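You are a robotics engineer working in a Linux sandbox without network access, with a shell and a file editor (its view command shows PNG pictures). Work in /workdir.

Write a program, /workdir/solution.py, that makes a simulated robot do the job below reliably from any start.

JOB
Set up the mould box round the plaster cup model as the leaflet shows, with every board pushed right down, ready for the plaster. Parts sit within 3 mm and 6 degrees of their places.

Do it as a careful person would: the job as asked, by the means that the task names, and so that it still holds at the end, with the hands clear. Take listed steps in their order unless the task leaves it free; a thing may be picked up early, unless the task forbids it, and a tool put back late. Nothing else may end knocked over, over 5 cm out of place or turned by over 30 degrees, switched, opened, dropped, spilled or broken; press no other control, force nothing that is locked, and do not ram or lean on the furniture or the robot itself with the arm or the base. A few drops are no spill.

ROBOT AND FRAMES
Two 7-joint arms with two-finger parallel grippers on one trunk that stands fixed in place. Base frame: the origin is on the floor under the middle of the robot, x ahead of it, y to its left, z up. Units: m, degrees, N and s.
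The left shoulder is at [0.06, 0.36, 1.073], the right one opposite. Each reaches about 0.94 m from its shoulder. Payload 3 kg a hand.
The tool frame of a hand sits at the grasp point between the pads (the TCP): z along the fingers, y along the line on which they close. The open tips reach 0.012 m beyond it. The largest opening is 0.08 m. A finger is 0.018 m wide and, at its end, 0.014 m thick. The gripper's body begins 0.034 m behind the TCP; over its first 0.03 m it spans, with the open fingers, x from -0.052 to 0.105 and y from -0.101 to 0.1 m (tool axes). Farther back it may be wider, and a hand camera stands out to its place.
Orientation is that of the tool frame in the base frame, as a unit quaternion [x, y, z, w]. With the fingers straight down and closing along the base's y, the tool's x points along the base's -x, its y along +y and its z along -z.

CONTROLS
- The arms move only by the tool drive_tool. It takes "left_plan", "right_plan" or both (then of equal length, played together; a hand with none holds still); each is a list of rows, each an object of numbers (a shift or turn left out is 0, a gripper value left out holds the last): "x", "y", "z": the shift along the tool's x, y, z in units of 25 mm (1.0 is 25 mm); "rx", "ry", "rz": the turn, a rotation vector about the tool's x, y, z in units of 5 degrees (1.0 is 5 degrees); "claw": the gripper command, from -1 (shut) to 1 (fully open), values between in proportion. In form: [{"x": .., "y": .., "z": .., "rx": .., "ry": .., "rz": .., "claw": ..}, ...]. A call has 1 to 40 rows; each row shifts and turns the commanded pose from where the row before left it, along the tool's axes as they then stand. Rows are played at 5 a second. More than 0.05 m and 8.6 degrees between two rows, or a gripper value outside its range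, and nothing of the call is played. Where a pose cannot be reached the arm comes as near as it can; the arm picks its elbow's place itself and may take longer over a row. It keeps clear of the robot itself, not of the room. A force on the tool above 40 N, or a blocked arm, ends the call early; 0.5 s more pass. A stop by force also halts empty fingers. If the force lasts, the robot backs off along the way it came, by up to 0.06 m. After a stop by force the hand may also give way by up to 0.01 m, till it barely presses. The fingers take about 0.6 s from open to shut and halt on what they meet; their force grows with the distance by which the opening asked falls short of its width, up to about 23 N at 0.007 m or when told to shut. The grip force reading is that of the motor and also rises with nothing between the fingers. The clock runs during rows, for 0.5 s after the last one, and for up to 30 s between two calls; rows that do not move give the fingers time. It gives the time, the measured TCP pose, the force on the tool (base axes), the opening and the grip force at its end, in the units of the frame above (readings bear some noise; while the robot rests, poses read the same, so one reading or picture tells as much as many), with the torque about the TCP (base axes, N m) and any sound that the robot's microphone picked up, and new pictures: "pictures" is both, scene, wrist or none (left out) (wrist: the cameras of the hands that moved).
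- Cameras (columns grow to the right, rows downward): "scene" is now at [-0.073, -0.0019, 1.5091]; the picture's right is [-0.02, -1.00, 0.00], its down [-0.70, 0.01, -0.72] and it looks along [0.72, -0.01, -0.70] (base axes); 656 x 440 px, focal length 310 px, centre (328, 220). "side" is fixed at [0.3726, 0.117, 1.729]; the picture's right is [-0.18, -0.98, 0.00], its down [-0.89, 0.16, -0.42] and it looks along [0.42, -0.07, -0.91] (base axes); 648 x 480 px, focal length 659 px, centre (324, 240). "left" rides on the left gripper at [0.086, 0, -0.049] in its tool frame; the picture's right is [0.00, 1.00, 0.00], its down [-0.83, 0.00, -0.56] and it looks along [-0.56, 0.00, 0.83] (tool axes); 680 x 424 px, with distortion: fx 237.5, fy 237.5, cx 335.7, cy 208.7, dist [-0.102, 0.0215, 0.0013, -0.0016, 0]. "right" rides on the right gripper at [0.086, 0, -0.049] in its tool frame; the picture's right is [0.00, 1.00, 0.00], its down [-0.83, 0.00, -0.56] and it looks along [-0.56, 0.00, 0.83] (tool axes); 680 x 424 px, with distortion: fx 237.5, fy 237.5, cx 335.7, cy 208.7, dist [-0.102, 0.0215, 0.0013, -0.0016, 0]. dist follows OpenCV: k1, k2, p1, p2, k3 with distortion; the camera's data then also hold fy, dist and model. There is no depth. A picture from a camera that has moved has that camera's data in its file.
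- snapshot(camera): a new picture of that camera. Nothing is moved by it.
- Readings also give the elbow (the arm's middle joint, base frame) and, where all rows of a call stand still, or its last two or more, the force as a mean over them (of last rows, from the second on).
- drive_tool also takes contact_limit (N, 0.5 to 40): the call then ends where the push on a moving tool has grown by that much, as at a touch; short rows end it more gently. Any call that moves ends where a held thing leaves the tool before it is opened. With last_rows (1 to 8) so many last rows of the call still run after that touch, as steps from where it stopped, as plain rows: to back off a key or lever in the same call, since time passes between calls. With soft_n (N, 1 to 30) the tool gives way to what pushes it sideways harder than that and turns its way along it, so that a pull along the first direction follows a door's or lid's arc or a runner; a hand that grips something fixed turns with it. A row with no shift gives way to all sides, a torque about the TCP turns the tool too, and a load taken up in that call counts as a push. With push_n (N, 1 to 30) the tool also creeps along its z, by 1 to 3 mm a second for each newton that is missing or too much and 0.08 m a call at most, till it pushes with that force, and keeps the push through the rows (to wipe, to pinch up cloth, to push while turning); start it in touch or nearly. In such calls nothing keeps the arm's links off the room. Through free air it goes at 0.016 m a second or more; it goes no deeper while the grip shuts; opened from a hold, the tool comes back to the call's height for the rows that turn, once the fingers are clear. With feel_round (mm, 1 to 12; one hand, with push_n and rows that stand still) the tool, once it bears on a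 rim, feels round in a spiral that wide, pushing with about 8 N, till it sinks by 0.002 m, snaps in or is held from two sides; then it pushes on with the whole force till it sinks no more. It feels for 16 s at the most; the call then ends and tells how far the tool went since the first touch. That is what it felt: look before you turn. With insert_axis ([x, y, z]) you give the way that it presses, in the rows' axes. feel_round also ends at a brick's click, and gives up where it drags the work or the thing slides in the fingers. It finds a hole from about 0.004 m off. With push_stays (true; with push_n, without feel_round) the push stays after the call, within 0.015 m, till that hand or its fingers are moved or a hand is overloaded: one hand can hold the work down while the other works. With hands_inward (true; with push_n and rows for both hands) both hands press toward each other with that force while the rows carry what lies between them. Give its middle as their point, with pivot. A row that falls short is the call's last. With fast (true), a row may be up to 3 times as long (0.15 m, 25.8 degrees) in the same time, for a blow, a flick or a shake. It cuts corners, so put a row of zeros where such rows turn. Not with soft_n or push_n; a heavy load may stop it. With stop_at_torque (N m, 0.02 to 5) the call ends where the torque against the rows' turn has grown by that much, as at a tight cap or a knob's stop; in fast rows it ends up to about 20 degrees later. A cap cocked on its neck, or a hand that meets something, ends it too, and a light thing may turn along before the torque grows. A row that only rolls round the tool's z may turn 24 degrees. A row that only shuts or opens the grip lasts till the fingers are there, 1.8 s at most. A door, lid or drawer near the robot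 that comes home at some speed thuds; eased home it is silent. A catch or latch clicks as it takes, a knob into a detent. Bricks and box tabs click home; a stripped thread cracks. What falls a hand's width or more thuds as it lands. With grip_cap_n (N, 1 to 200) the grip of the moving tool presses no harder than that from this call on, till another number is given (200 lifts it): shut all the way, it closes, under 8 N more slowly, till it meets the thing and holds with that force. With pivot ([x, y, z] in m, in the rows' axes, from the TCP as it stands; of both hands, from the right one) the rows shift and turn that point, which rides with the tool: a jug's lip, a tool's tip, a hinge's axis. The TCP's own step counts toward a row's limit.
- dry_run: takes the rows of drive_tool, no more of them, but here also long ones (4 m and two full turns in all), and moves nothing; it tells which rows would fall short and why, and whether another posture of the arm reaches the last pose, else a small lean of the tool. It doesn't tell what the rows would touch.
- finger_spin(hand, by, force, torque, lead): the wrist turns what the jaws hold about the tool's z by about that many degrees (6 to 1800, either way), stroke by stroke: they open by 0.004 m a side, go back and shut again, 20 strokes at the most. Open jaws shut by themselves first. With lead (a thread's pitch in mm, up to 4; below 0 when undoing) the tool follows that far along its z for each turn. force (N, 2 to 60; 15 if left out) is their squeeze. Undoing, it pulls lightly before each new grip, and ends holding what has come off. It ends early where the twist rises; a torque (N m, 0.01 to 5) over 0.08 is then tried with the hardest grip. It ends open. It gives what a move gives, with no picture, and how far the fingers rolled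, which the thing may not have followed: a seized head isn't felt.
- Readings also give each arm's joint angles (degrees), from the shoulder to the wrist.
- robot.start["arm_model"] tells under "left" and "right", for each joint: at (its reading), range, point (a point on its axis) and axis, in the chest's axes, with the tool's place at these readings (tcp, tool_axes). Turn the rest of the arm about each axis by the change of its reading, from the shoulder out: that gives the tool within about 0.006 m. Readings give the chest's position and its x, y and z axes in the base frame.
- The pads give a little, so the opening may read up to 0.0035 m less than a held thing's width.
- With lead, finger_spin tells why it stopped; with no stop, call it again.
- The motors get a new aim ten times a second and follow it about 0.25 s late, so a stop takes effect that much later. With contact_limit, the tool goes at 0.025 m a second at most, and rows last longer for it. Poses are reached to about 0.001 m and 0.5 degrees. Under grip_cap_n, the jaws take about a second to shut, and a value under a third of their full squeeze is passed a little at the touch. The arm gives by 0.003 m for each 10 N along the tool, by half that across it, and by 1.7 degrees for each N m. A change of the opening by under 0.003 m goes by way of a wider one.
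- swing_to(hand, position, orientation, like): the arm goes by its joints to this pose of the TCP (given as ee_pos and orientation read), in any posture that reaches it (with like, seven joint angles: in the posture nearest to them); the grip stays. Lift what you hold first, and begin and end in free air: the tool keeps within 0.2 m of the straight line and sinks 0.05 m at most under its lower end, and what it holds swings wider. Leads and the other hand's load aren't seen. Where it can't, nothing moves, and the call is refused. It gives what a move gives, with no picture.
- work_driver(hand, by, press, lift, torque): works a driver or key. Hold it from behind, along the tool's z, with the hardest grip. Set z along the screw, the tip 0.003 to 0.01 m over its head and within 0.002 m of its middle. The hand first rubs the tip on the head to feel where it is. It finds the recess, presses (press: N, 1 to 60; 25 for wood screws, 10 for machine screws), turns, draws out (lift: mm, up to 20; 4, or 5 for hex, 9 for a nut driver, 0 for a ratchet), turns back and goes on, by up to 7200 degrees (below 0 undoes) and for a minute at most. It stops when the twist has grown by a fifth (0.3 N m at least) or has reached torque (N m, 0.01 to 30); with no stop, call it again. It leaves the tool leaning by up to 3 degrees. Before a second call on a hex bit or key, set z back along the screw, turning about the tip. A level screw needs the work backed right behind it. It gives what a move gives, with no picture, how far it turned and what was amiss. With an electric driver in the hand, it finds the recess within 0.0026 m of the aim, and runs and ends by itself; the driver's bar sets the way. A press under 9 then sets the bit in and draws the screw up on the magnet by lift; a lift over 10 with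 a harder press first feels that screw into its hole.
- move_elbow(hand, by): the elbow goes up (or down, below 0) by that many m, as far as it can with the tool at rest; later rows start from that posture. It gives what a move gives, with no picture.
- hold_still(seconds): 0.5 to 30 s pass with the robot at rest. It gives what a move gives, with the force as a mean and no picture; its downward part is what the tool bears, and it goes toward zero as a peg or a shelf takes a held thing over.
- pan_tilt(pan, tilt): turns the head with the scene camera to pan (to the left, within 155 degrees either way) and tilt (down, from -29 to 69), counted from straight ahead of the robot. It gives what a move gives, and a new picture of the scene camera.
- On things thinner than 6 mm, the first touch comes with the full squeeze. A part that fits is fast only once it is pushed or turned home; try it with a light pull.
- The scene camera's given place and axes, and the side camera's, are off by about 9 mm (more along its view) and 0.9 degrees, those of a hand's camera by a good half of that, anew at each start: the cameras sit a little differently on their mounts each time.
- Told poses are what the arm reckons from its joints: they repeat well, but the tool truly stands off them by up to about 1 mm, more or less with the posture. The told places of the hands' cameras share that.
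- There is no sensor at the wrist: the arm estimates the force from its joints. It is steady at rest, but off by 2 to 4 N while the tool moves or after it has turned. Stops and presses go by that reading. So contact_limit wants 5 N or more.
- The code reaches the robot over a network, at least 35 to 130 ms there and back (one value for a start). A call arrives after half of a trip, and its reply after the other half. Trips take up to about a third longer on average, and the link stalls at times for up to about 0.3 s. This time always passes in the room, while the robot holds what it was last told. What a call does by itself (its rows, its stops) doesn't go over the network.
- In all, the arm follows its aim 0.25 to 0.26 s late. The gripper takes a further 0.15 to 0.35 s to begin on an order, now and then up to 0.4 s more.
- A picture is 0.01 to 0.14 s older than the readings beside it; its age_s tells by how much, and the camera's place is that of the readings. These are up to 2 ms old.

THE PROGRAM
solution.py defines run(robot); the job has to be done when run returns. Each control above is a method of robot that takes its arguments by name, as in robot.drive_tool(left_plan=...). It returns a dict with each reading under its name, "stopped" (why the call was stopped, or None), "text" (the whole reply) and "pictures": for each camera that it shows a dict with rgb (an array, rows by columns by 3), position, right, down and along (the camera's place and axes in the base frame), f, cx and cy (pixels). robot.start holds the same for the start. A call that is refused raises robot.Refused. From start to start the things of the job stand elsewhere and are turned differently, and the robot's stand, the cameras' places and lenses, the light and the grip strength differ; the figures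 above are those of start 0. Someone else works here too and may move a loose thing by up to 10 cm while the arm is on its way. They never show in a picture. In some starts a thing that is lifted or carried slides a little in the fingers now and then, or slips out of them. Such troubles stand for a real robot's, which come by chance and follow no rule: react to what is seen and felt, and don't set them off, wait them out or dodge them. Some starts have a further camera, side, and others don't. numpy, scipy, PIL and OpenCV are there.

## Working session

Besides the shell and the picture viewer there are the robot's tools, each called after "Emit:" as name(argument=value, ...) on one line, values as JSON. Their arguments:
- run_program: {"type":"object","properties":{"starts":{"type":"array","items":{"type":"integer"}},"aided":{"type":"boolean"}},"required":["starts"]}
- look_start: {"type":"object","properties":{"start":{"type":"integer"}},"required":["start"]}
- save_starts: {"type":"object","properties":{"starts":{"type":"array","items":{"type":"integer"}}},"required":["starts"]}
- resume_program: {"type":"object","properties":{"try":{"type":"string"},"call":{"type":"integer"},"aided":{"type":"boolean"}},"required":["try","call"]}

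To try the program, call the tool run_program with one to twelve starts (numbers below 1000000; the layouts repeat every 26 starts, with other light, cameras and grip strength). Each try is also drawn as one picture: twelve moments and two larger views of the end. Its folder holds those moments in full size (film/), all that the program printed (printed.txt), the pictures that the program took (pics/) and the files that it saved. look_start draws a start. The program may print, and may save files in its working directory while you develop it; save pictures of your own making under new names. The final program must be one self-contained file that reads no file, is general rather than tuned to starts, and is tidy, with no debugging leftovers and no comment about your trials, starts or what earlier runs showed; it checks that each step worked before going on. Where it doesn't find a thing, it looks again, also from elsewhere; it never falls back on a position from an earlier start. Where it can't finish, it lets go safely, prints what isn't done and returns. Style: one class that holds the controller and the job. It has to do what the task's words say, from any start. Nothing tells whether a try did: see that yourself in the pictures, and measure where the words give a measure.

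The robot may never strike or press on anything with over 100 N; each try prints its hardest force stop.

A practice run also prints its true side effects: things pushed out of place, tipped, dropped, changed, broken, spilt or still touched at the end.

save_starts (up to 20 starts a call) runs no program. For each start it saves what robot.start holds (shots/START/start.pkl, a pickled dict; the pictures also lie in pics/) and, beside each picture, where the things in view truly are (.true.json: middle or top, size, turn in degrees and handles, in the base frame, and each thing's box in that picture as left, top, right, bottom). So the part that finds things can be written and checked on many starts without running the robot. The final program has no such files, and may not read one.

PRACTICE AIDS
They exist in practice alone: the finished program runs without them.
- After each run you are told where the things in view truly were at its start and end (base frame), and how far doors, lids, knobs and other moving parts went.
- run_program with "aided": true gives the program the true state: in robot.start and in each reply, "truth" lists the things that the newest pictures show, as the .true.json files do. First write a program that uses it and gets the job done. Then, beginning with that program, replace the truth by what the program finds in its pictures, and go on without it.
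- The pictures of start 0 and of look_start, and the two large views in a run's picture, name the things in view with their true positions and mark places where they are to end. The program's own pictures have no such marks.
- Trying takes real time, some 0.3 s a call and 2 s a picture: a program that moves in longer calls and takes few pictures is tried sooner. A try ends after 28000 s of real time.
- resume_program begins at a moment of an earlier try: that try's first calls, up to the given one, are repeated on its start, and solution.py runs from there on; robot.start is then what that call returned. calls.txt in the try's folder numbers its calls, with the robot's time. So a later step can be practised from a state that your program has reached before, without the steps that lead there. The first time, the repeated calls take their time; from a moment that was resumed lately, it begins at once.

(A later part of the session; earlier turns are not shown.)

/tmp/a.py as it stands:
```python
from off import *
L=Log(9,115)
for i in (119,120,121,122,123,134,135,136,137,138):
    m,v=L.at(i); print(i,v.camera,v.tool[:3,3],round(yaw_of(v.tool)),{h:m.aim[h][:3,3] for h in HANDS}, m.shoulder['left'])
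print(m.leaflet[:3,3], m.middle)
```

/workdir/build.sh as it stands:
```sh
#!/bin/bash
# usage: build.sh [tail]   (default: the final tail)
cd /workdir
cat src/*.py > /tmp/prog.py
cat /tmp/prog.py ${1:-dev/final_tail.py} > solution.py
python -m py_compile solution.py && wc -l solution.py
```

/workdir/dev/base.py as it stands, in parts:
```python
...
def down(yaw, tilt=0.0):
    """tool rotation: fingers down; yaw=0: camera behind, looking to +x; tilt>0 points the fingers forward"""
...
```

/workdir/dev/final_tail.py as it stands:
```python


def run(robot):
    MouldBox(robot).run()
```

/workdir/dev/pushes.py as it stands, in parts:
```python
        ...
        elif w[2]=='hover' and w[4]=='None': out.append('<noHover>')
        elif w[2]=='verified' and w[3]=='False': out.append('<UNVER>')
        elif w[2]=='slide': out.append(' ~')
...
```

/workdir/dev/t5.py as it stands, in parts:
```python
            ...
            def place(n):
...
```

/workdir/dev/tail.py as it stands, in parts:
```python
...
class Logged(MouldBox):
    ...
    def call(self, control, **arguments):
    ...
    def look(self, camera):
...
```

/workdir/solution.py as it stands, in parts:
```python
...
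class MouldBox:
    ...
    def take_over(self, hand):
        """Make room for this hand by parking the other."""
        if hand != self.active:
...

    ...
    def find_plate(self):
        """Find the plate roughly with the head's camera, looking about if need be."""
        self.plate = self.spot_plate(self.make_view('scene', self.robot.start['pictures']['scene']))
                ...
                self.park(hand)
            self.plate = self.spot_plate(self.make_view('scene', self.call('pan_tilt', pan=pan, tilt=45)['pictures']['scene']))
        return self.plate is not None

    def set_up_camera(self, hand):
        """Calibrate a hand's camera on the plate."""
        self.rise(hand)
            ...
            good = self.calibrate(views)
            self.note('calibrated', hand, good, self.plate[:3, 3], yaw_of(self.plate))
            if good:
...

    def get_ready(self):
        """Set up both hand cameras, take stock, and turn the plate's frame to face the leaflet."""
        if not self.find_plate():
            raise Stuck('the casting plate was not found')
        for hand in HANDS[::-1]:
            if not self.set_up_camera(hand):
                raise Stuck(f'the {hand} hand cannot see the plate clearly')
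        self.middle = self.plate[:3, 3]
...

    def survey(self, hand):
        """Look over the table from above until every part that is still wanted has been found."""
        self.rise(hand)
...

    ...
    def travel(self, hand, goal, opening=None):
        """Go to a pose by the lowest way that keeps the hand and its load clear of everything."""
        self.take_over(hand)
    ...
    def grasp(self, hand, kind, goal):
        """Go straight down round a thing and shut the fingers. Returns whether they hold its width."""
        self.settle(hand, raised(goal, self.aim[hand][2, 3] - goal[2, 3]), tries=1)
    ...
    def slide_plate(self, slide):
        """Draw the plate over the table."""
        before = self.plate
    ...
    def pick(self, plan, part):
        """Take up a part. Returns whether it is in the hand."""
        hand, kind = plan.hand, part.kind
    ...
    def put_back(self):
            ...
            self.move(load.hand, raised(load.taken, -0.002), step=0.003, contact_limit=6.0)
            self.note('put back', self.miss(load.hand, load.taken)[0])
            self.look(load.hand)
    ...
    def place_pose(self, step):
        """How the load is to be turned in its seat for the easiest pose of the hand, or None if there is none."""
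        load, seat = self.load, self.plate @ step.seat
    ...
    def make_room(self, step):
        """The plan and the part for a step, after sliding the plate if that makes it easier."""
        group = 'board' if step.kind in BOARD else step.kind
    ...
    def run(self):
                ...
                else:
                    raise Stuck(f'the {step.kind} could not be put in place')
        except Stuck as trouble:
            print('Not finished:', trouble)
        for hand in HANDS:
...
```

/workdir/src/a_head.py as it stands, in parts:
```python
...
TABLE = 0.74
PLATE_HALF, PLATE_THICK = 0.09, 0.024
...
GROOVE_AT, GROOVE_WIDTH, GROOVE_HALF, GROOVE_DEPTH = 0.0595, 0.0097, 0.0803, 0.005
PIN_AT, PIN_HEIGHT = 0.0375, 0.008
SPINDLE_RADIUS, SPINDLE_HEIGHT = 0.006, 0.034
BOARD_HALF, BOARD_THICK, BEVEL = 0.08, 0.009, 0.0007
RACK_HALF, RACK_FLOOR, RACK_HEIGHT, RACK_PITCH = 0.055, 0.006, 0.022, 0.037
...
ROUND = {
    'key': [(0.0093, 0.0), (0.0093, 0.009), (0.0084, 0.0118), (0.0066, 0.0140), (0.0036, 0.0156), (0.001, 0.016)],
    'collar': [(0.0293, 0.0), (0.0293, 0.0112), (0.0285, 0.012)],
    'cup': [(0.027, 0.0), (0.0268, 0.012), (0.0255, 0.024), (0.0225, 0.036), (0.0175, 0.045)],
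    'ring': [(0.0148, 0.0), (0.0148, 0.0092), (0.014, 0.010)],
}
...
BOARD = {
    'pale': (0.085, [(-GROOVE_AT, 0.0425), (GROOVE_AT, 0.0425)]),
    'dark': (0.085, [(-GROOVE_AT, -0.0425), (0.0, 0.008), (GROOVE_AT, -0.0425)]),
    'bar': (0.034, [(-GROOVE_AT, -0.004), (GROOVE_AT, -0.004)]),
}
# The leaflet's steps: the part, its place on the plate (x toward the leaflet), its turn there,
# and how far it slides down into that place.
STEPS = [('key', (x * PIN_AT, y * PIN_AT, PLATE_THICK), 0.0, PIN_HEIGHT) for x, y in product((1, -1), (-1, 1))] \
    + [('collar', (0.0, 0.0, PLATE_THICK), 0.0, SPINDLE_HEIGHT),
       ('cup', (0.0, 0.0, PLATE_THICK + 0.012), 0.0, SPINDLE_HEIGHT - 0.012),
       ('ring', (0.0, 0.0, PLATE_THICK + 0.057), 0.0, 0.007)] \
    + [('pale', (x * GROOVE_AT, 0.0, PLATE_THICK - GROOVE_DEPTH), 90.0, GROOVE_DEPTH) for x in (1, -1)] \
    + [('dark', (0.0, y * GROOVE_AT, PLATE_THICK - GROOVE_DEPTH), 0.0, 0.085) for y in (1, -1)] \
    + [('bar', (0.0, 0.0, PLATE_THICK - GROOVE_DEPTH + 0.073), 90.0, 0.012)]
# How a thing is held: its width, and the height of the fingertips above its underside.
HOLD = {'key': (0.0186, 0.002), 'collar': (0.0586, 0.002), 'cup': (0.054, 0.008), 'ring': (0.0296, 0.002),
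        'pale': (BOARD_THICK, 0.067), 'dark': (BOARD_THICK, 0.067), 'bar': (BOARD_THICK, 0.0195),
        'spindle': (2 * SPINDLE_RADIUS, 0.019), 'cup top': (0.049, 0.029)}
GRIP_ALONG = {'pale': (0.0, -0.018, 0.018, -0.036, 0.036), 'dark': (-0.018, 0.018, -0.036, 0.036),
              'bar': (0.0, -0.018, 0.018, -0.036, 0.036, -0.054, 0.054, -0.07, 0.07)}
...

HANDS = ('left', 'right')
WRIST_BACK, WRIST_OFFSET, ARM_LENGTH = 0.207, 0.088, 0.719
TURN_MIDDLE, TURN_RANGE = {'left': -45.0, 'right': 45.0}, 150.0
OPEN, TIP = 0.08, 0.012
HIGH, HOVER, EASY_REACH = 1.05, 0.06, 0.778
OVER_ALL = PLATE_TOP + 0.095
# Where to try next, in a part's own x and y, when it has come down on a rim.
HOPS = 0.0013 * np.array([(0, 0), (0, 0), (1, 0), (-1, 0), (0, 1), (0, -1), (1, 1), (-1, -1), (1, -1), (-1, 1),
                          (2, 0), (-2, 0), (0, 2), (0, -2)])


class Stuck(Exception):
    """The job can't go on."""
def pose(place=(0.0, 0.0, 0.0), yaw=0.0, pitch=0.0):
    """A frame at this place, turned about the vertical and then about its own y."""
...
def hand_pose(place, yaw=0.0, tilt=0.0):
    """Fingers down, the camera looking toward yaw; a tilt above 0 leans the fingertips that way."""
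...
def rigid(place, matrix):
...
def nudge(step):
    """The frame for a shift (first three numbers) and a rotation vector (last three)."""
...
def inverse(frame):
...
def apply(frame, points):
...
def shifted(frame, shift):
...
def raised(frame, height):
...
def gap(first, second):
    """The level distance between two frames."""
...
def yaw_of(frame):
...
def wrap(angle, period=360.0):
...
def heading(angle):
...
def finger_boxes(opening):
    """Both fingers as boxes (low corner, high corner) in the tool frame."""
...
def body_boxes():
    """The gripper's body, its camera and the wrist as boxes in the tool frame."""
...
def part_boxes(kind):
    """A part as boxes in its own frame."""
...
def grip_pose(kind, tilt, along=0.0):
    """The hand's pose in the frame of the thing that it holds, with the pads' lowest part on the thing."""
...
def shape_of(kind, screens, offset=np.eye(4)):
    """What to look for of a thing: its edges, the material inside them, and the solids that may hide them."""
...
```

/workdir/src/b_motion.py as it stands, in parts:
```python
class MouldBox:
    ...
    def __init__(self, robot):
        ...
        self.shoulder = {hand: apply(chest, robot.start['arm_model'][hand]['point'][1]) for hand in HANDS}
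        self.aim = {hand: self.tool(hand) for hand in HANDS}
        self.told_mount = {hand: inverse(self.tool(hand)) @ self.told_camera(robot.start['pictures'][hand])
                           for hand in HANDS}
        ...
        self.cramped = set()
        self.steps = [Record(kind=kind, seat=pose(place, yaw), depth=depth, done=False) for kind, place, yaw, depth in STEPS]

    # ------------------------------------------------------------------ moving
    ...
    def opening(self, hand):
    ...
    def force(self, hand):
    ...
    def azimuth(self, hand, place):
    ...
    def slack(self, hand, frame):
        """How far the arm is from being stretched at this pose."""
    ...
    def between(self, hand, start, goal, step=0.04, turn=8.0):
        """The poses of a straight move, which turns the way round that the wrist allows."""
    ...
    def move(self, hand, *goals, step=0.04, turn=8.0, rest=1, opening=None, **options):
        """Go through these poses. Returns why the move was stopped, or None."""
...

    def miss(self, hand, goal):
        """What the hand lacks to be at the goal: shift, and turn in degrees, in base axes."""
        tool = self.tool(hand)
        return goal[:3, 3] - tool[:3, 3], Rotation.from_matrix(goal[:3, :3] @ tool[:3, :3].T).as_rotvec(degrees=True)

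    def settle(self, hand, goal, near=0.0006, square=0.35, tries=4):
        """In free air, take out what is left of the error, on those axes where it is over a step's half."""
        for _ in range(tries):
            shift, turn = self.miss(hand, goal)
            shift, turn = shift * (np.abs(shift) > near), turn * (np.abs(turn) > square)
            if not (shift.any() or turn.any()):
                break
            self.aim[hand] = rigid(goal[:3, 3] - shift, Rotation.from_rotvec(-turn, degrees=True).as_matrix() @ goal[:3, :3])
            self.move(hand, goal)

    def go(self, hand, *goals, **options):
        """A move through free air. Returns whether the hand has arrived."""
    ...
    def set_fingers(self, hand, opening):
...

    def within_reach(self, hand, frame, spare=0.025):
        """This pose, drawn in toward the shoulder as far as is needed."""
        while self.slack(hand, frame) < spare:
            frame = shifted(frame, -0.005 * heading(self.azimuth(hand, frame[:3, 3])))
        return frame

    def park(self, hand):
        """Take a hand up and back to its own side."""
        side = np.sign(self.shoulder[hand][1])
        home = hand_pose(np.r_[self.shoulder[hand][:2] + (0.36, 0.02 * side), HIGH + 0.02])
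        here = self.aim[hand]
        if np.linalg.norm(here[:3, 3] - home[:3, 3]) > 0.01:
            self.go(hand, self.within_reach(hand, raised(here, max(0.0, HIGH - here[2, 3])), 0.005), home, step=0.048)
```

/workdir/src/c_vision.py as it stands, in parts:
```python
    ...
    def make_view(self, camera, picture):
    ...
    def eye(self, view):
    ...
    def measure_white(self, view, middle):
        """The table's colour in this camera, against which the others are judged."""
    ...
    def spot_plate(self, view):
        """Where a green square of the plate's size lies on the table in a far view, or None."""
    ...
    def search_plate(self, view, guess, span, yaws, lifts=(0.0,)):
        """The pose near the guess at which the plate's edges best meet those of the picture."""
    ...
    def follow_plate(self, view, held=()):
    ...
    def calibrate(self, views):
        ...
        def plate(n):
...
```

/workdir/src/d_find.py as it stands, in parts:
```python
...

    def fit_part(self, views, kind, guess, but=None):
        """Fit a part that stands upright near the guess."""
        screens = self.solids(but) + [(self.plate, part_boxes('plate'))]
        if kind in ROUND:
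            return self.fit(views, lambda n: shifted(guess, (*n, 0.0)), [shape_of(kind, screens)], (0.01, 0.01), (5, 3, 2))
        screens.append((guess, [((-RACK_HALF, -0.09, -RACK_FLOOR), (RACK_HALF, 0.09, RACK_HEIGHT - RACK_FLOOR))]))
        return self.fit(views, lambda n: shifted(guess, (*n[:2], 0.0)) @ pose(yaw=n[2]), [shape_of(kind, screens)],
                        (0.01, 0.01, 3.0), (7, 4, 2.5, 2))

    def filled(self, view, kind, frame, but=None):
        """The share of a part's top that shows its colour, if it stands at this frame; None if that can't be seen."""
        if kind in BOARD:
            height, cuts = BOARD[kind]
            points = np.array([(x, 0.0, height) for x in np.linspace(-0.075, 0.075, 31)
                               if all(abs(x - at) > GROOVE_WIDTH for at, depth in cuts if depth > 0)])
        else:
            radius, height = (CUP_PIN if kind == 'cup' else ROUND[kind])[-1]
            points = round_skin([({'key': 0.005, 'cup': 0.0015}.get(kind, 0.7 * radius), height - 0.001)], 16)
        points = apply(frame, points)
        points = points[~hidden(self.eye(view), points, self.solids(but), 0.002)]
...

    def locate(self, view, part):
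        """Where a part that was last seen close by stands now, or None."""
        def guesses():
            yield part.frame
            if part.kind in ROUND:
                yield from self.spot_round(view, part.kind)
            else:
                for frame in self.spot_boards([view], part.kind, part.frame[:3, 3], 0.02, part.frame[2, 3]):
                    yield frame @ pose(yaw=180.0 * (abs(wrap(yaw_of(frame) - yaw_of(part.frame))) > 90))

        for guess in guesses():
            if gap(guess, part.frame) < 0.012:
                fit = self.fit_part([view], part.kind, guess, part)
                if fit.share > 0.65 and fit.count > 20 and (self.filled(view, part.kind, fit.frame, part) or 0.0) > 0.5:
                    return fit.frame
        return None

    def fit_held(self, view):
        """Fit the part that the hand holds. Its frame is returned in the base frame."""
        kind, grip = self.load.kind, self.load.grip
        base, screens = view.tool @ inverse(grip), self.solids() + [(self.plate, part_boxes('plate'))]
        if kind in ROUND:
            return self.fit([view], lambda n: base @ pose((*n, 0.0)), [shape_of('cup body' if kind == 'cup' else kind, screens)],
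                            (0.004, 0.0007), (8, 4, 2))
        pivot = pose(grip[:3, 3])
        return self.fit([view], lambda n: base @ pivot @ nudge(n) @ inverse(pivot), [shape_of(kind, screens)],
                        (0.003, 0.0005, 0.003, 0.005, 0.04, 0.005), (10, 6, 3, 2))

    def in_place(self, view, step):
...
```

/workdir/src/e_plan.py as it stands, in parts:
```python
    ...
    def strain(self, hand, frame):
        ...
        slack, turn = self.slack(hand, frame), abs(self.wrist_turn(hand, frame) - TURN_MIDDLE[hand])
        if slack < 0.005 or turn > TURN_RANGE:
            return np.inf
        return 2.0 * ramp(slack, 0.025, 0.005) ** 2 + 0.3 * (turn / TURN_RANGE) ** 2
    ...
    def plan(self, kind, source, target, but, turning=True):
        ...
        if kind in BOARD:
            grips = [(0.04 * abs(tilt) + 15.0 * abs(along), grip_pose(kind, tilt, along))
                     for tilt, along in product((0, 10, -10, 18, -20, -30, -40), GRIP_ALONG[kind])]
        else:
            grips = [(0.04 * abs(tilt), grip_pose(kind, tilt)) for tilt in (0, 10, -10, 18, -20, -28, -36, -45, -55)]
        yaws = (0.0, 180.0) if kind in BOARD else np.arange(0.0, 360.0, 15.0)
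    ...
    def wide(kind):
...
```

```bash
cd /workdir && python - <<'E'
def sub(p, pairs):
    s=open(p).read()
    for a,b in pairs:
        assert s.count(a)==1, (p,a,s.count(a))
        s=s.replace(a,b)
    open(p,'w').write(s)

sub('src/a_head.py', [
('''# The leaflet's steps: the part, its place on the plate (x toward the leaflet), its turn there,
# and how far it slides down into that place.
STEPS = [('key', (x * PIN_AT, y * PIN_AT, PLATE_THICK), 0.0, PIN_HEIGHT) for x, y in product((1, -1), (-1, 1))] \\
    + [('collar', (0.0, 0.0, PLATE_THICK), 0.0, SPINDLE_HEIGHT),
       ('cup', (0.0, 0.0, PLATE_THICK + 0.012), 0.0, SPINDLE_HEIGHT - 0.012),
       ('ring', (0.0, 0.0, PLATE_THICK + 0.057), 0.0, 0.007)] \\
    + [('pale', (x * GROOVE_AT, 0.0, PLATE_THICK - GROOVE_DEPTH), 90.0, GROOVE_DEPTH) for x in (1, -1)] \\
    + [('dark', (0.0, y * GROOVE_AT, PLATE_THICK - GROOVE_DEPTH), 0.0, 0.085) for y in (1, -1)] \\
    + [('bar', (0.0, 0.0, PLATE_THICK - GROOVE_DEPTH + 0.073), 90.0, 0.012)]
''','''# The leaflet's steps: the part, its place on the plate (x toward the leaflet) and its turn there.
STEPS = [('key', (x * PIN_AT, y * PIN_AT, PLATE_THICK), 0.0) for x, y in product((1, -1), (-1, 1))] \\
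    + [('collar', (0.0, 0.0, PLATE_THICK), 0.0), ('cup', (0.0, 0.0, PLATE_THICK + 0.012), 0.0),
       ('ring', (0.0, 0.0, PLATE_THICK + 0.057), 0.0)] \\
    + [('pale', (x * GROOVE_AT, 0.0, PLATE_THICK - GROOVE_DEPTH), 90.0) for x in (1, -1)] \\
    + [('dark', (0.0, y * GROOVE_AT, PLATE_THICK - GROOVE_DEPTH), 0.0) for y in (1, -1)] \\
    + [('bar', (0.0, 0.0, PLATE_THICK - GROOVE_DEPTH + 0.073), 90.0)]
# The heights over its seat from which and to which a part is lowered past each rim that it may catch on.
GATES = {'key': [(0.014, -0.004)], 'collar': [(0.04, -0.004)], 'cup': [(0.028, -0.004)], 'ring': [(0.013, -0.004)],
         'pale': [(0.011, -0.003)], 'dark': [(0.091, 0.047), (0.047, 0.0365)], 'bar': [(0.018, -0.003)]}
'''),
("'dark': (-0.018, 0.018, -0.036, 0.036)", "'dark': (-0.009, 0.009, -0.018, 0.018, -0.036, 0.036)"),
('''HOPS = 0.0013 * np.array([(0, 0), (0, 0), (1, 0), (-1, 0), (0, 1), (0, -1), (1, 1), (-1, -1), (1, -1), (-1, 1),
                          (2, 0), (-2, 0), (0, 2), (0, -2)])
''','''HOPS = 0.0011 * np.array([(0, 0), (0, 0), (1, 0), (-1, 0), (0, 1), (0, -1), (1, 1), (-1, -1), (1, -1), (-1, 1),
                          (2, 0), (-2, 0), (0, 2), (0, -2)])
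'''),
])
sub('src/b_motion.py', [
('''        self.steps = [Record(kind=kind, seat=pose(place, yaw), depth=depth, done=False) for kind, place, yaw, depth in STEPS]
''','''        self.steps = [Record(kind=kind, seat=pose(place, yaw), done=False, misses=0, slips=0) for kind, place, yaw in STEPS]
'''),
('''        self.aim = {hand: self.tool(hand) for hand in HANDS}
''','''        self.home = {hand: hand_pose((place[0] + 0.36, place[1] * 1.06, HIGH + 0.02)) for hand, place in self.shoulder.items()}
        self.aim = {hand: self.tool(hand) for hand in HANDS}
'''),
('''    def miss(self, hand, goal):
        """What the hand lacks to be at the goal: shift, and turn in degrees, in base axes."""
        tool = self.tool(hand)
        return goal[:3, 3] - tool[:3, 3], Rotation.from_matrix(goal[:3, :3] @ tool[:3, :3].T).as_rotvec(degrees=True)

    def settle(self, hand, goal, near=0.0006, square=0.35, tries=4):
        """In free air, take out what is left of the error, on those axes where it is over a step's half."""
        for _ in range(tries):
            shift, turn = self.miss(hand, goal)
            shift, turn = shift * (np.abs(shift) > near), turn * (np.abs(turn) > square)
            if not (shift.any() or turn.any()):
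                break
            self.aim[hand] = rigid(goal[:3, 3] - shift, Rotation.from_rotvec(-turn, degrees=True).as_matrix() @ goal[:3, :3])
            self.move(hand, goal)
''','''    def miss(self, hand, goal, point=(0.0, 0.0, 0.0)):
        """What the hand lacks to be at the goal, in base axes: the shift of a point that it carries, and the turn."""
        tool = self.tool(hand)
        return apply(goal, point) - apply(tool, point), Rotation.from_matrix(goal[:3, :3] @ tool[:3, :3].T).as_rotvec(degrees=True)

    def settle(self, hand, goal, point=(0.0, 0.0, 0.0), near=0.0006, square=0.35, tries=4):
        """In free air, take out what is left of the error, on those axes where it is over half a step of the arm."""
        for _ in range(tries):
            turn = self.miss(hand, goal)[1]
            turn = turn * (np.abs(turn) > square)
            shift = self.miss(hand, goal, np.multiply(point, not turn.any()))[0]
            shift = shift * (np.abs(shift) > near)
            if not (shift.any() or turn.any()):
                break
            self.aim[hand] = rigid(goal[:3, 3] - shift, Rotation.from_rotvec(-turn, degrees=True).as_matrix() @ goal[:3, :3])
            self.move(hand, goal)
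'''),
('''    def within_reach(self, hand, frame, spare=0.025):
        """This pose, drawn in toward the shoulder as far as is needed."""
        while self.slack(hand, frame) < spare:
            frame = shifted(frame, -0.005 * heading(self.azimuth(hand, frame[:3, 3])))
        return frame

    def park(self, hand):
        """Take a hand up and back to its own side."""
        side = np.sign(self.shoulder[hand][1])
        home = hand_pose(np.r_[self.shoulder[hand][:2] + (0.36, 0.02 * side), HIGH + 0.02])
        here = self.aim[hand]
        if np.linalg.norm(here[:3, 3] - home[:3, 3]) > 0.01:
            self.go(hand, self.within_reach(hand, raised(here, max(0.0, HIGH - here[2, 3])), 0.005), home, step=0.048)
''','''    def within_reach(self, hand, frame, spare=0.025):
        """This pose, drawn in toward the shoulder as far as is needed."""
        while self.slack(hand, frame) < spare:
            frame = shifted(frame, -0.005 * heading(self.azimuth(hand, frame[:3, 3])))
        return frame

    def park(self, hand):
        """Take a hand up and back to its own side."""
        here, home = self.aim[hand], self.home[hand]
        if np.linalg.norm(here[:3, 3] - home[:3, 3]) > 0.01:
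            self.go(hand, self.within_reach(hand, raised(here, max(0.0, HIGH - here[2, 3])), 0.005), home, step=0.048)
'''),
])
sub('src/a_head.py', [
("HANDS = ('left', 'right')\n", "HANDS = ('left', 'right')\nOTHER = {'left': 'right', 'right': 'left'}\n"),
("HIGH, HOVER, EASY_REACH = 1.05, 0.06, 0.778\n", "HIGH, HOVER, EASY_REACH, HANDS_APART = 1.05, 0.06, 0.778, 0.3\n"),
])
sub('src/e_plan.py', [
("        if slack < 0.005 or turn > TURN_RANGE:\n", "        if slack < 0.005 or turn > TURN_RANGE or gap(frame, self.home[OTHER[hand]]) < HANDS_APART - 0.05:\n"),
("            grips = [(0.04 * abs(tilt), grip_pose(kind, tilt)) for tilt in", "            grips = [((0.08 if kind == 'key' else 0.04) * abs(tilt), grip_pose(kind, tilt)) for tilt in"),
("(0.04 * abs(tilt) + 15.0 * abs(along), grip_pose(kind, tilt, along))", "(0.04 * abs(tilt) + 15.0 * abs(along) + 10.0 * max(along, 0.0), grip_pose(kind, tilt, along))"),
])
sub('src/d_find.py', [
('''    def fit_part(self, views, kind, guess, but=None):
        """Fit a part that stands upright near the guess."""
        screens = self.solids(but) + [(self.plate, part_boxes('plate'))]
        if kind in ROUND:
            return self.fit(views, lambda n: shifted(guess, (*n, 0.0)), [shape_of(kind, screens)], (0.01, 0.01), (5, 3, 2))
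        screens.append((guess, [((-RACK_HALF, -0.09, -RACK_FLOOR), (RACK_HALF, 0.09, RACK_HEIGHT - RACK_FLOOR))]))
        return self.fit(views, lambda n: shifted(guess, (*n[:2], 0.0)) @ pose(yaw=n[2]), [shape_of(kind, screens)],
                        (0.01, 0.01, 3.0), (7, 4, 2.5, 2))
''','''    def fit_part(self, views, kind, guess, but=None):
        """Fit a part that stands upright near the guess; a board is also tried farther along its length."""
        screens = self.solids(but) + [(self.plate, part_boxes('plate'))]
        if kind in ROUND:
            return self.fit(views, lambda n: shifted(guess, (*n, 0.0)), [shape_of(kind, screens)], (0.01, 0.01), (5, 3, 2))
        screens.append((guess, [((-RACK_HALF, -0.09, -RACK_FLOOR), (RACK_HALF, 0.09, RACK_HEIGHT - RACK_FLOOR))]))

        def fit_from(start):
            return self.fit(views, lambda n: shifted(start, (*n[:2], 0.0)) @ pose(yaw=n[2]), [shape_of(kind, screens)],
                            (0.01, 0.01, 3.0), (7, 4, 2.5, 2))

        best = fit_from(guess)
        first = best.frame
        for slide in (-0.008, 0.008, -0.02, 0.02, -0.035, 0.035, -0.05, 0.05)[:2 if best.share > 0.75 else None]:
            fit = fit_from(first @ pose((slide, 0.0, 0.0)))
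            if fit.ends > 1.15 * best.ends and fit.share > best.share - 0.03:
                best = fit
        return best
'''),
('''    def locate(self, view, part):
        """Where a part that was last seen close by stands now, or None."""
        def guesses():
            yield part.frame
            if part.kind in ROUND:
                yield from self.spot_round(view, part.kind)
            else:
                for frame in self.spot_boards([view], part.kind, part.frame[:3, 3], 0.02, part.frame[2, 3]):
                    yield frame @ pose(yaw=180.0 * (abs(wrap(yaw_of(frame) - yaw_of(part.frame))) > 90))

        for guess in guesses():
            if gap(guess, part.frame) < 0.012:
                fit = self.fit_part([view], part.kind, guess, part)
                if fit.share > 0.65 and fit.count > 20 and (self.filled(view, part.kind, fit.frame, part) or 0.0) > 0.5:
                    return fit.frame
        return None

    def fit_held(self, view):
        """Fit the part that the hand holds. Its frame is returned in the base frame."""
        kind, grip = self.load.kind, self.load.grip
        base, screens = view.tool @ inverse(grip), self.solids() + [(self.plate, part_boxes('plate'))]
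        if kind in ROUND:
            return self.fit([view], lambda n: base @ pose((*n, 0.0)), [shape_of('cup body' if kind == 'cup' else kind, screens)],
                            (0.004, 0.0007), (8, 4, 2))
        pivot = pose(grip[:3, 3])
        return self.fit([view], lambda n: base @ pivot @ nudge(n) @ inverse(pivot), [shape_of(kind, screens)],
                        (0.003, 0.0005, 0.003, 0.005, 0.04, 0.005), (10, 6, 3, 2))
''','''    def locate(self, views, part):
        """Where a part that was last seen close by stands now, or None."""
        def guesses():
            yield part.frame
            if part.kind in ROUND:
                yield from self.spot_round(views[-1], part.kind, part.frame[2, 3])
            else:
                for frame in self.spot_boards(views, part.kind, part.frame[:3, 3], 0.02, part.frame[2, 3]):
                    yield frame @ pose(yaw=180.0 * (abs(wrap(yaw_of(frame) - yaw_of(part.frame))) > 90))

        for guess in guesses():
            if gap(guess, part.frame) < 0.012:
                fit = self.fit_part(views, part.kind, guess, part)
                if fit.share > 0.6 and fit.count > 20 and (self.filled(views[-1], part.kind, fit.frame, part) or 0.0) > 0.5:
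                    return fit.frame
        return None

    def fit_held(self, view, start):
        """Fit the part that the hand holds, from this frame in the tool's. Returns its frame in the tool's, and the share."""
        kind, base = self.load.kind, view.tool @ start
        screens = self.solids() + [(self.plate, part_boxes('plate'))]
        if kind in ROUND:
            fit = self.fit([view], lambda n: base @ pose((*n, 0.0)), [shape_of('cup body' if kind == 'cup' else kind, screens)],
                           (0.004, 0.0007), (8, 4, 2))
        else:
            pivot = pose(self.load.grip[:3, 3])
            fit = self.fit([view], lambda n: base @ pivot @ nudge(n) @ inverse(pivot), [shape_of(kind, screens)],
                           (0.002, 0.0005, 0.002, 0.005, 0.03, 0.005), (10, 6, 3, 2))
        return inverse(view.tool) @ fit.frame, fit.share
'''),
])
E
cat > src/f_job.py <<'E'

    # ------------------------------------------------------------------ getting ready

    def note(self, *words):
        pass

    def take_over(self, hand):
        """Make room for this hand by parking the other."""
        if hand != self.active:
            self.park(OTHER[hand])
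            self.active = hand

    def view_from(self, hand, frame):
        """A picture from this pose, or from the nearest that is clear of the trunk and the other hand."""
        frame = shifted(frame, (max(0.0, self.home[hand][0, 3] - frame[0, 3]), 0.0, 0.0))
        while gap(frame, self.home[OTHER[hand]]) < HANDS_APART:
            frame = shifted(frame, (0.0, 0.01 * np.sign(self.shoulder[hand][1]), 0.0))
        self.go(hand, self.within_reach(hand, frame), rest=2)
        return self.look(hand)

    def rise(self, hand):
        self.take_over(hand)
        here = self.aim[hand]
        self.go(hand, self.within_reach(hand, raised(here, max(0.0, HIGH - here[2, 3])), 0.005))
        if self.opening(hand) < OPEN - 0.005:
            self.set_fingers(hand, OPEN)

    def find_plate(self):
        """Find the plate roughly with the head's camera, looking about if need be."""
        self.plate = self.spot_plate(self.make_view('scene', self.robot.start['pictures']['scene']))
        for pan in (0, 35, -35, 70, -70):
            if self.plate is not None:
                break
            for hand in HANDS:
                self.park(hand)
            self.plate = self.spot_plate(self.make_view('scene', self.call('pan_tilt', pan=pan, tilt=45)['pictures']['scene']))
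        return self.plate is not None

    def set_up_camera(self, hand):
        """Calibrate a hand's camera on the plate."""
        side = np.sign(self.shoulder[hand][1])
        for attempt in range(4):
            self.rise(hand)
            x, y, _ = self.plate[:3, 3]
            views = [self.view_from(hand, hand_pose((x - 0.08 - 0.04 * attempt, y, HIGH - 0.02), -10 * side))]
            self.white[hand] = self.measure_white(views[0], (x, y))
            self.plate = self.search_plate(views[0], self.plate, 0.14, np.arange(-45, 45, 3))
            x, y, _ = self.plate[:3, 3]
            ahead = self.azimuth(hand, (x, y)) + 20 * side
            for z, yaw, tilt in ((0.88, 60, 0), (0.88, -60, 0), (0.87, 0, 18), (0.89, 0, -14)):
                views.append(self.view_from(hand, hand_pose((x, y, z), ahead + yaw, tilt)))
            good = self.calibrate(views)
            self.note('calibrated', hand, good, self.plate[:3, 3], yaw_of(self.plate))
            if good:
                return True
        return False

    def get_ready(self):
        """Set up both hand cameras, take stock, and turn the plate's frame to face the leaflet."""
        if not self.find_plate():
            raise Stuck('the casting plate was not found')
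        for hand in HANDS[::-1]:
            if not self.set_up_camera(hand):
                raise Stuck(f'the {hand} hand cannot see the plate clearly')
        self.middle = self.plate[:3, 3]
        self.survey(self.active)
        ahead = np.degrees(np.arctan2(self.middle[1], self.middle[0])) if self.leaflet is None else yaw_of(self.leaflet)
        self.plate = self.plate @ pose(yaw=90.0 * round((ahead - yaw_of(self.plate)) / 90.0))

    def survey(self, hand):
        """Look over the table from above until every part that is still wanted has been found."""
        self.rise(hand)
        side, views = np.sign(self.shoulder[hand][1]), []
        for scale, yaw in ((1.0, 0), (0.6, -50), (1.5, 40)):
            for x, y in ((-0.10, 0.17), (-0.27, 0.08), (-0.27, -0.10), (-0.10, -0.19), (-0.02, 0.0)):
                spot = self.middle + (scale * x, scale * y * side, 0.0)
                views.append(self.view_from(hand, hand_pose((*spot[:2], HIGH - 0.01), side * yaw, -8)))
            self.follow_plate(views[-1])
            if self.leaflet is None:
                self.leaflet = self.find_leaflet(views[-5:])
            short = self.take_stock(views)
            self.note('survey', dict(short), self.plate[:2, 3])
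            if not short:
                return True
        return False

    # ------------------------------------------------------------------ handling

    def travel(self, hand, goal, opening=None):
        """Go to a pose by the lowest way that keeps the hand and its load clear of everything."""
        self.take_over(hand)
        start, cloud = self.aim[hand], self.obstacles()
        bodies = [(np.eye(4), finger_boxes(max(self.opening(hand), opening or 0.0)) + body_boxes())]
        if self.load is not None:
            bodies.append((inverse(self.load.grip), part_boxes(self.load.kind)))
        for height in np.arange(max(start[2, 3], goal[2, 3]), HIGH + 0.1, 0.015):
            up, over = (raised(end, height - end[2, 3]) for end in (start, goal))
            path = [self.within_reach(hand, frame, 0.004) for frame in [up] + self.between(hand, up, over, 0.035)]
            if all(self.clearance(frame @ offset, boxes, cloud) > 0.014 for frame in path for offset, boxes in bodies):
                break
        return self.go(hand, path[0], *path, path[-1], goal, opening=opening, rest=2, step=0.036)

    def grasp(self, hand, kind, goal):
        """Go straight down round a thing and shut the fingers. Returns whether they hold its width."""
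        self.settle(hand, raised(goal, self.aim[hand][2, 3] - goal[2, 3]), tries=1)
        stopped = self.move(hand, goal, step=0.02, contact_limit=8.0)
        if not stopped:
            self.settle(hand, goal, tries=1)
            self.set_fingers(hand, 0.0)
        self.note('grasp', kind, bool(stopped), self.miss(hand, goal)[0], self.opening(hand))
        return not stopped and self.holds(hand, kind)

    def holds(self, hand, kind):
        return -0.0045 < self.opening(hand) - HOLD[kind][0] < 0.0015

    def let_go(self, hand, kind, lift=HOVER):
        self.set_fingers(hand, self.wide(kind))
        self.load, self.aim[hand] = None, self.tool(hand)
        self.go(hand, self.within_reach(hand, raised(self.aim[hand], lift), 0.003), step=0.02, rest=2)

    def slide_plate(self, slide):
        """Draw the plate over the table."""
        before = self.plate
        kind, plan = self.plan_slide(slide)
        self.note('slide', kind, slide, plan and (plan.hand, float(plan.cost)))
        if plan is None:
            return
        hand = plan.hand
        self.travel(hand, raised(plan.pick, HOVER + 0.02), self.wide(kind))
        if not self.follow_plate(self.look(hand)) or gap(self.plate, before) > 0.006:
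            self.survey(hand)
            return
        goal = shifted(plan.pick, self.plate[:3, 3] - before[:3, 3])
        if self.grasp(hand, kind, goal):
            self.move(hand, shifted(goal, slide), step=0.012, rest=2)
            self.note('slid', self.force(hand))
            self.plate = shifted(self.plate, (self.tool(hand)[:3, 3] - goal[:3, 3]) * (1, 1, 0))
        self.let_go(hand, kind)
        if not self.follow_plate(self.look(hand)):
            self.survey(hand)

    def viewpoints(self, plan, part, turn):
        """Poses of the hand from which to look at a part before it is gripped, as they follow from its latest frame."""
        if part.kind in ROUND:
            for height in (OVER_ALL - TABLE, HOVER):
                yield raised(part.frame @ turn @ plan.grip, height)
            return
        over = turn @ shifted(plan.grip, (min(0.0, -0.009 - plan.grip[0, 3]), 0.0, HOVER))
        beside = [self.within_reach(plan.hand, part.frame @ shifted(over, (0.0, side, 0.03)), 0.01) for side in (-0.05, 0.05)]
        _, frame = self.best_pose(plan.hand, beside, self.wide(part.kind), self.obstacles())
        if frame is not None:
            yield frame
        yield part.frame @ over

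    def pick(self, plan, part):
        """Take up a part. Returns whether it is in the hand."""
        hand, kind, views = plan.hand, part.kind, []
        turn = inverse(part.frame) @ plan.pick @ inverse(plan.grip)
        for goal in self.viewpoints(plan, part, turn):
            if not self.travel(hand, self.within_reach(hand, goal, 0.004), self.wide(kind)):
                self.refused.append((hand, plan.pick))
                return False
            views = views * (kind in BOARD) + [self.look(hand)]
            found = self.locate(views, part)
            self.note('hover', kind, None if found is None else found[:3, 3] - part.frame[:3, 3])
            if found is None and (kind in ROUND or len(views) > 1):
                return False
            part.frame = part.frame if found is None else found
        frame = part.frame @ turn
        if found is None or not self.go(hand, self.within_reach(hand, raised(frame @ plan.grip, 0.035), 0.003), step=0.025):
            return False
        if not self.grasp(hand, kind, frame @ plan.grip):
            self.let_go(hand, kind)
            return False
        held = inverse(self.tool(hand)) @ frame
        held = pose((held[0, 3], 0.0, held[2, 3]), 0.0, np.degrees(np.arctan2(held[0, 2], held[2, 2])))
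        self.loose = [other for other in self.loose if other is not part]
        self.load = Record(kind=kind, hand=hand, grip=inverse(held), part=part, taken=self.tool(hand))
        self.load.mark, self.load.share = self.fit_held(self.look(hand), held)
        self.note('taken', self.load.mark[:3, 3] - held[:3, 3], self.load.share)
        return not self.move(hand, raised(self.aim[hand], 0.03), step=0.012)

    def unslipped(self, view, step):
        """Whether the load sits in the fingers as it did when it was taken."""
        load = self.load
        if not self.holds(load.hand, load.kind):
            self.note('LOST', self.opening(load.hand))
            return False
        frame, share = self.fit_held(view, load.mark)
        points = [(side * BOARD_HALF * (load.kind in BOARD), 0.0, 0.0) for side in (-1, 1)]
        slip = np.abs(apply(inverse(load.mark) @ frame, points) - points)[:, ::2].max()
        self.note('held', float(slip), float(share), self.opening(load.hand))
        leeway = 1.0 + 0.4 * step.slips
        good = slip < leeway * (0.003 if load.kind in BOARD else 0.002) and share * leeway ** 2 > 0.4 * load.share
        step.slips += not good
        return good

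    def put_back(self):
        """Set the load down where it was taken. Returns whether it was still in the fingers for that."""
        load, hand = self.load, self.load.hand
        over = raised(load.taken, 0.04)
        held = self.opening(hand) > 0.004 and self.travel(hand, self.within_reach(hand, over, 0.003))
        if held:
            self.settle(hand, raised(load.taken, 0.03))
            self.move(hand, raised(load.taken, -0.002), step=0.003, contact_limit=7.0)
            self.note('put back', self.miss(hand, load.taken)[0])
            self.loose.append(load.part)
        self.let_go(hand, load.kind)
        return held

    def place_pose(self, step):
        """How the load is to be turned in its seat for the easiest pose of the hand, or None if there is none."""
        load, seat = self.load, self.plate @ step.seat
        turns = [pose(yaw=yaw) for yaw in ((0.0, 180.0) if load.kind in BOARD else np.arange(0.0, 360.0, 15.0))]
        _, frame = self.best_pose(load.hand, [seat @ turn @ load.grip for turn in turns], self.wide(load.kind), self.obstacles())
        return None if frame is None else inverse(seat) @ frame @ inverse(load.grip)

    def sight(self, step):
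        """Look at the load and at the plate under it. Returns whether the load is still as it was taken."""
        load = self.load
        view, before = self.look(load.hand), self.plate
        if not self.unslipped(view, step):
            return False
        seen = self.follow_plate(view, [(view.tool @ inverse(load.grip), part_boxes(load.kind))])
        self.note('plate', seen, self.plate[:3, 3] - before[:3, 3], float(yaw_of(self.plate) - yaw_of(before)))
        return True

    def put(self, plan, step):
        """Carry the load to its seat and lower it in. Returns whether it is past every rim."""
        load, hand, gates = self.load, plan.hand, GATES[step.kind]
        turn = inverse(self.plate @ step.seat) @ plan.place @ inverse(plan.grip)

        def goal(height):
            return raised(self.plate @ step.seat @ turn @ pose((*HOPS[step.misses % len(HOPS)], 0.0)) @ load.grip, height)

        for _ in range(3):
            before = self.plate
            over = goal(max(gates[0][0] + 0.014, OVER_ALL - 0.04 - (self.plate @ step.seat)[2, 3]))
            if not self.travel(hand, self.within_reach(hand, over, 0.004)) or not self.sight(step):
                return False
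            if gap(self.plate, before) < 0.005:
                break
            turn = self.place_pose(step)
            if turn is None:
                return False
        foot = inverse(load.grip)[:3, 3]
        self.go(hand, goal(gates[0][0]), step=0.02, rest=2)
        for start, end in gates:
            for _ in range(8):
                if not self.sight(step):
                    return False
                self.move(hand, goal(start))
                self.settle(hand, goal(start), foot)
                before = self.miss(hand, goal(start), foot)
                stopped = self.move(hand, goal(end), step=0.003, rest=2, contact_limit=10.0)
                short = -self.miss(hand, goal(max(end, 0.0)))[0][2]
                self.note('PUSH', step.misses, bool(stopped), float(short), end, 'before', *before, 'after', self.miss(hand, goal(0.0), foot)[0][:2], self.force(hand))
                if not self.holds(hand, load.kind):
                    return False
                if short < (0.0016 if end > 0.0 else 0.0022):
                    break
                self.move(hand, goal(start), step=0.004, rest=2)
                step.misses += 1
            else:
                return False
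        if end > 0.0:
            stopped = self.move(hand, goal(-0.003), step=0.004, contact_limit=12.0)
            self.note('down', bool(stopped), float(-self.miss(hand, goal(0.0))[0][2]), self.force(hand))
        return True

    def press(self, step, along):
        """Push a board down with the shut fingertips near this place along it. Returns how high its top still stands."""
        top = raised(self.plate @ step.seat, BOARD[step.kind][0] - HOLD[step.kind][1])
        cloud, choices = self.obstacles(step), []
        for hand, tilt, off in product(HANDS, (0, 12, -12, -25, -40), (0.0, -0.012, 0.012, -0.03, 0.03, -0.045, 0.045)):
            if abs(along + off) < 0.06 and (abs(along + off) > 0.01 or not tilt):
                frames = [top @ pose((along + off, 0.0, 0.0), yaw) @ grip_pose(step.kind, tilt) for yaw in (0.0, 180.0)]
                choices += [(self.strain(hand, frame) + 30.0 * abs(off) + 0.02 * abs(tilt) + 0.7 * (hand != self.active), hand, frame)
                            for frame in frames]
        for cost, hand, frame in sorted(choices, key=lambda choice: choice[0]):
            if cost < np.inf and self.clearance(frame, body_boxes(), cloud) > 0.006:
                break
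        else:
            return np.inf
        self.travel(hand, self.within_reach(hand, raised(frame, max(0.02, step.proud + 0.015)), 0.003), 0.0)
        self.go(hand, raised(frame, step.proud + 0.006), step=0.02)
        self.move(hand, raised(frame, -0.015), step=0.003, contact_limit=22.0)
        step.proud = max(0.0, -self.miss(hand, frame)[0][2])
        self.note('pressed', step.kind, along, float(step.proud), self.force(hand))
        self.aim[hand] = self.tool(hand)
        self.move(hand, raised(self.aim[hand], 0.008), step=0.004, rest=0)
        self.go(hand, self.within_reach(hand, raised(self.aim[hand], 0.025), 0.003), step=0.02)
        return step.proud

    def press_home(self, step):
        """Press a board in the middle, and at its ends too if it stands proud. Returns whether it is right down."""
        for _ in range(3):
            if self.press(step, 0.0) < 0.0012:
                return True
            self.press(step, -0.045)
            self.press(step, 0.045)
        return self.press(step, 0.0) < 0.002

    def make_room(self, step):
        """The plan and the part for a step, after sliding the plate if that makes it easier."""
        group = 'board' if step.kind in BOARD else step.kind
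        slide = None if group in self.cramped else self.slide_nearer(step)
        if slide is not None:
            self.slide_plate(slide)
        plan, part = self.choose(step)
        if plan is None or plan.cost > 4.0:
            slide = self.slide_clear(step, plan.cost if plan else np.inf)
            if slide is not None:
                self.cramped.add(group)
                self.slide_plate(slide)
                plan, part = self.choose(step)
        return plan, part

    def attempt(self, step):
        """One go at a step. Returns False if the table has to be looked over again."""
        if not any(part.kind == step.kind for part in self.loose):
            return False
        plan, part = self.make_room(step)
        self.note('STEP', step.kind, plan and (plan.hand, float(plan.cost), plan.grip[:3, 3], float(np.degrees(np.arcsin(plan.grip[0, 2])))))
        if plan is None:
            return False
        if not (self.pick(plan, part) and self.put(plan, step)):
            return self.load is not None and self.put_back()
        hand = plan.hand
        step.proud = max(0.0, (self.tool(hand) @ inverse(self.load.grip))[2, 3] - (self.plate @ step.seat)[2, 3])
        step.done = True
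        self.let_go(hand, step.kind)
        view = self.look(hand)
        self.follow_plate(view)
        self.note('verified', self.in_place(view, step))
        if step.kind in BOARD:
            self.note('home', self.press_home(step))
        if step.kind == 'dark' and step.misses:
            for other in self.steps:
                if other.kind == 'pale':
                    other.proud = 0.003
                    self.press_home(other)
        return True

    def run(self):
        try:
            self.get_ready()
            for step in self.steps:
                for _ in range(8):
                    if not self.attempt(step):
                        self.survey(self.active)
                    if step.done:
                        break
                else:
                    raise Stuck(f'the {step.kind} could not be put in place')
        except Stuck as trouble:
            print('Not finished:', trouble)
        for hand in HANDS:
            self.park(hand)
E
./build.sh dev/tail.py; cd dev; python a.py 96 97 98 99 100
```

```text
1485 solution.py
[(array([ 0.756 , -0.1989,  0.746 ]), np.float64(141.0)), (array([ 0.764 , -0.1109,  0.746 ]), np.float64(141.0)), (array([0.426 , 0.4271, 0.746 ]), np.float64(93.0)), (array([0.47  , 0.3431, 0.746 ]), np.float64(90.0))]
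[([0.795, -0.136, 0.788], -39.0, 0), ([0.755, -0.2, 0.788], -39.0, 0)]
[('dark', array([ 0.755 , -0.1996,  0.746 ]), np.float64(0.878003696857671)), ('dark', array([ 0.7953, -0.1362,  0.746 ]), np.float64(0.8482490272373541)), ('bar', array([ 0.8483, -0.0848,  0.746 ]), np.float64(0.8705357142857143))]
```

```bash
cd /workdir && cat > dev/sub.py <<'E'
def sub(p, pairs):
    s=open(p).read()
    for a,b in pairs:
        assert s.count(a)==1, (p,a,s.count(a))
        s=s.replace(a,b)
    open(p,'w').write(s)
E
python - <<'E'
import sys; sys.path.insert(0,'dev')
from sub import sub
sub('src/b_motion.py',[("done=False, misses=0, slips=0)","done=False, misses=0, slips=0, proud=0.0)")])
sub('src/f_job.py',[
('''        frame = part.frame @ turn
        if found is None or not self.go(hand, self.within_reach(hand, raised(frame @ plan.grip, 0.035), 0.003), step=0.025):
            return False
''','''        frame = part.frame @ turn
        if found is None:
            return False
        if kind in BOARD:
            self.go(hand, self.within_reach(hand, raised(frame @ plan.grip, 0.04), 0.003), step=0.025)
'''),
("raised(frame, -0.015), step=0.003, contact_limit=22.0)","raised(frame, -0.014), step=0.003, contact_limit=30.0)"),
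])
E
./build.sh dev/tail.py
cat > dev/pushes.py <<'E'
import sys,glob,re
for d in sorted(glob.glob(f'/workdir/runs/{int(sys.argv[1]):03d}_start*'), key=lambda d:int(d.split('start')[1])):
    out=[]
    for l in open(d+'/notes.txt'):
        w=l.split()
        if len(w)<3 or w[0]=='[view': continue
        if w[2]=='STEP': out.append(' '+w[3][:3]+('-' if w[4]=='None' else ''))
        elif w[2]=='PUSH': out.append(',%.0f'%(1000*(float(w[5])+max(0,float(w[6])))) if float(w[5])>=(.0016 if float(w[6])>0 else .0022) else '.')
        elif w[2]=='down': out.append('d%.0f'%(1000*float(w[4])))
        elif w[2]=='pressed': out.append('p' if float(w[5])<.0012 else 'P%.1f'%(1000*float(w[5])))
        elif w[2]=='put': out.append('<BACK>')
        elif w[2]=='survey': out.append('<S%s>'%('' if w[3]=='{}' else '!'))
        elif 'left the tool' in l: out.append('<LEFT>')
        elif 'passed its limit' in l: out.append('<40N>')
        elif w[2]=='hover' and w[4]=='None': out.append('<noHover>')
        elif w[2]=='grasp' and w[4]=='True': out.append('<graspStop>')
        elif w[2]=='verified' and w[3]=='False': out.append('<UNVER>')
        elif w[2]=='home' and w[3]=='False': out.append('<PROUD>')
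        elif w[2]=='slide': out.append(' ~')
        elif w[2].isupper() and w[2].isalpha(): out.append('<%s>'%w[2])
    print(d.split('start')[1], ''.join(out), '| %ss'%l.split()[1] if not l.split()[0].startswith('[') else '')
    t=open(d+'/printed.txt').read().strip()
    if t: print('    ',t[-400:])
E
cat > dev/sim.py <<'E'
# a stand-in robot for catching plain coding errors: replays pictures of an earlier log, moves ideally
E
python -m pyflakes solution.py 2>&1 | head
```

```text
1487 solution.py
python3.13: No module named pyflakes
```

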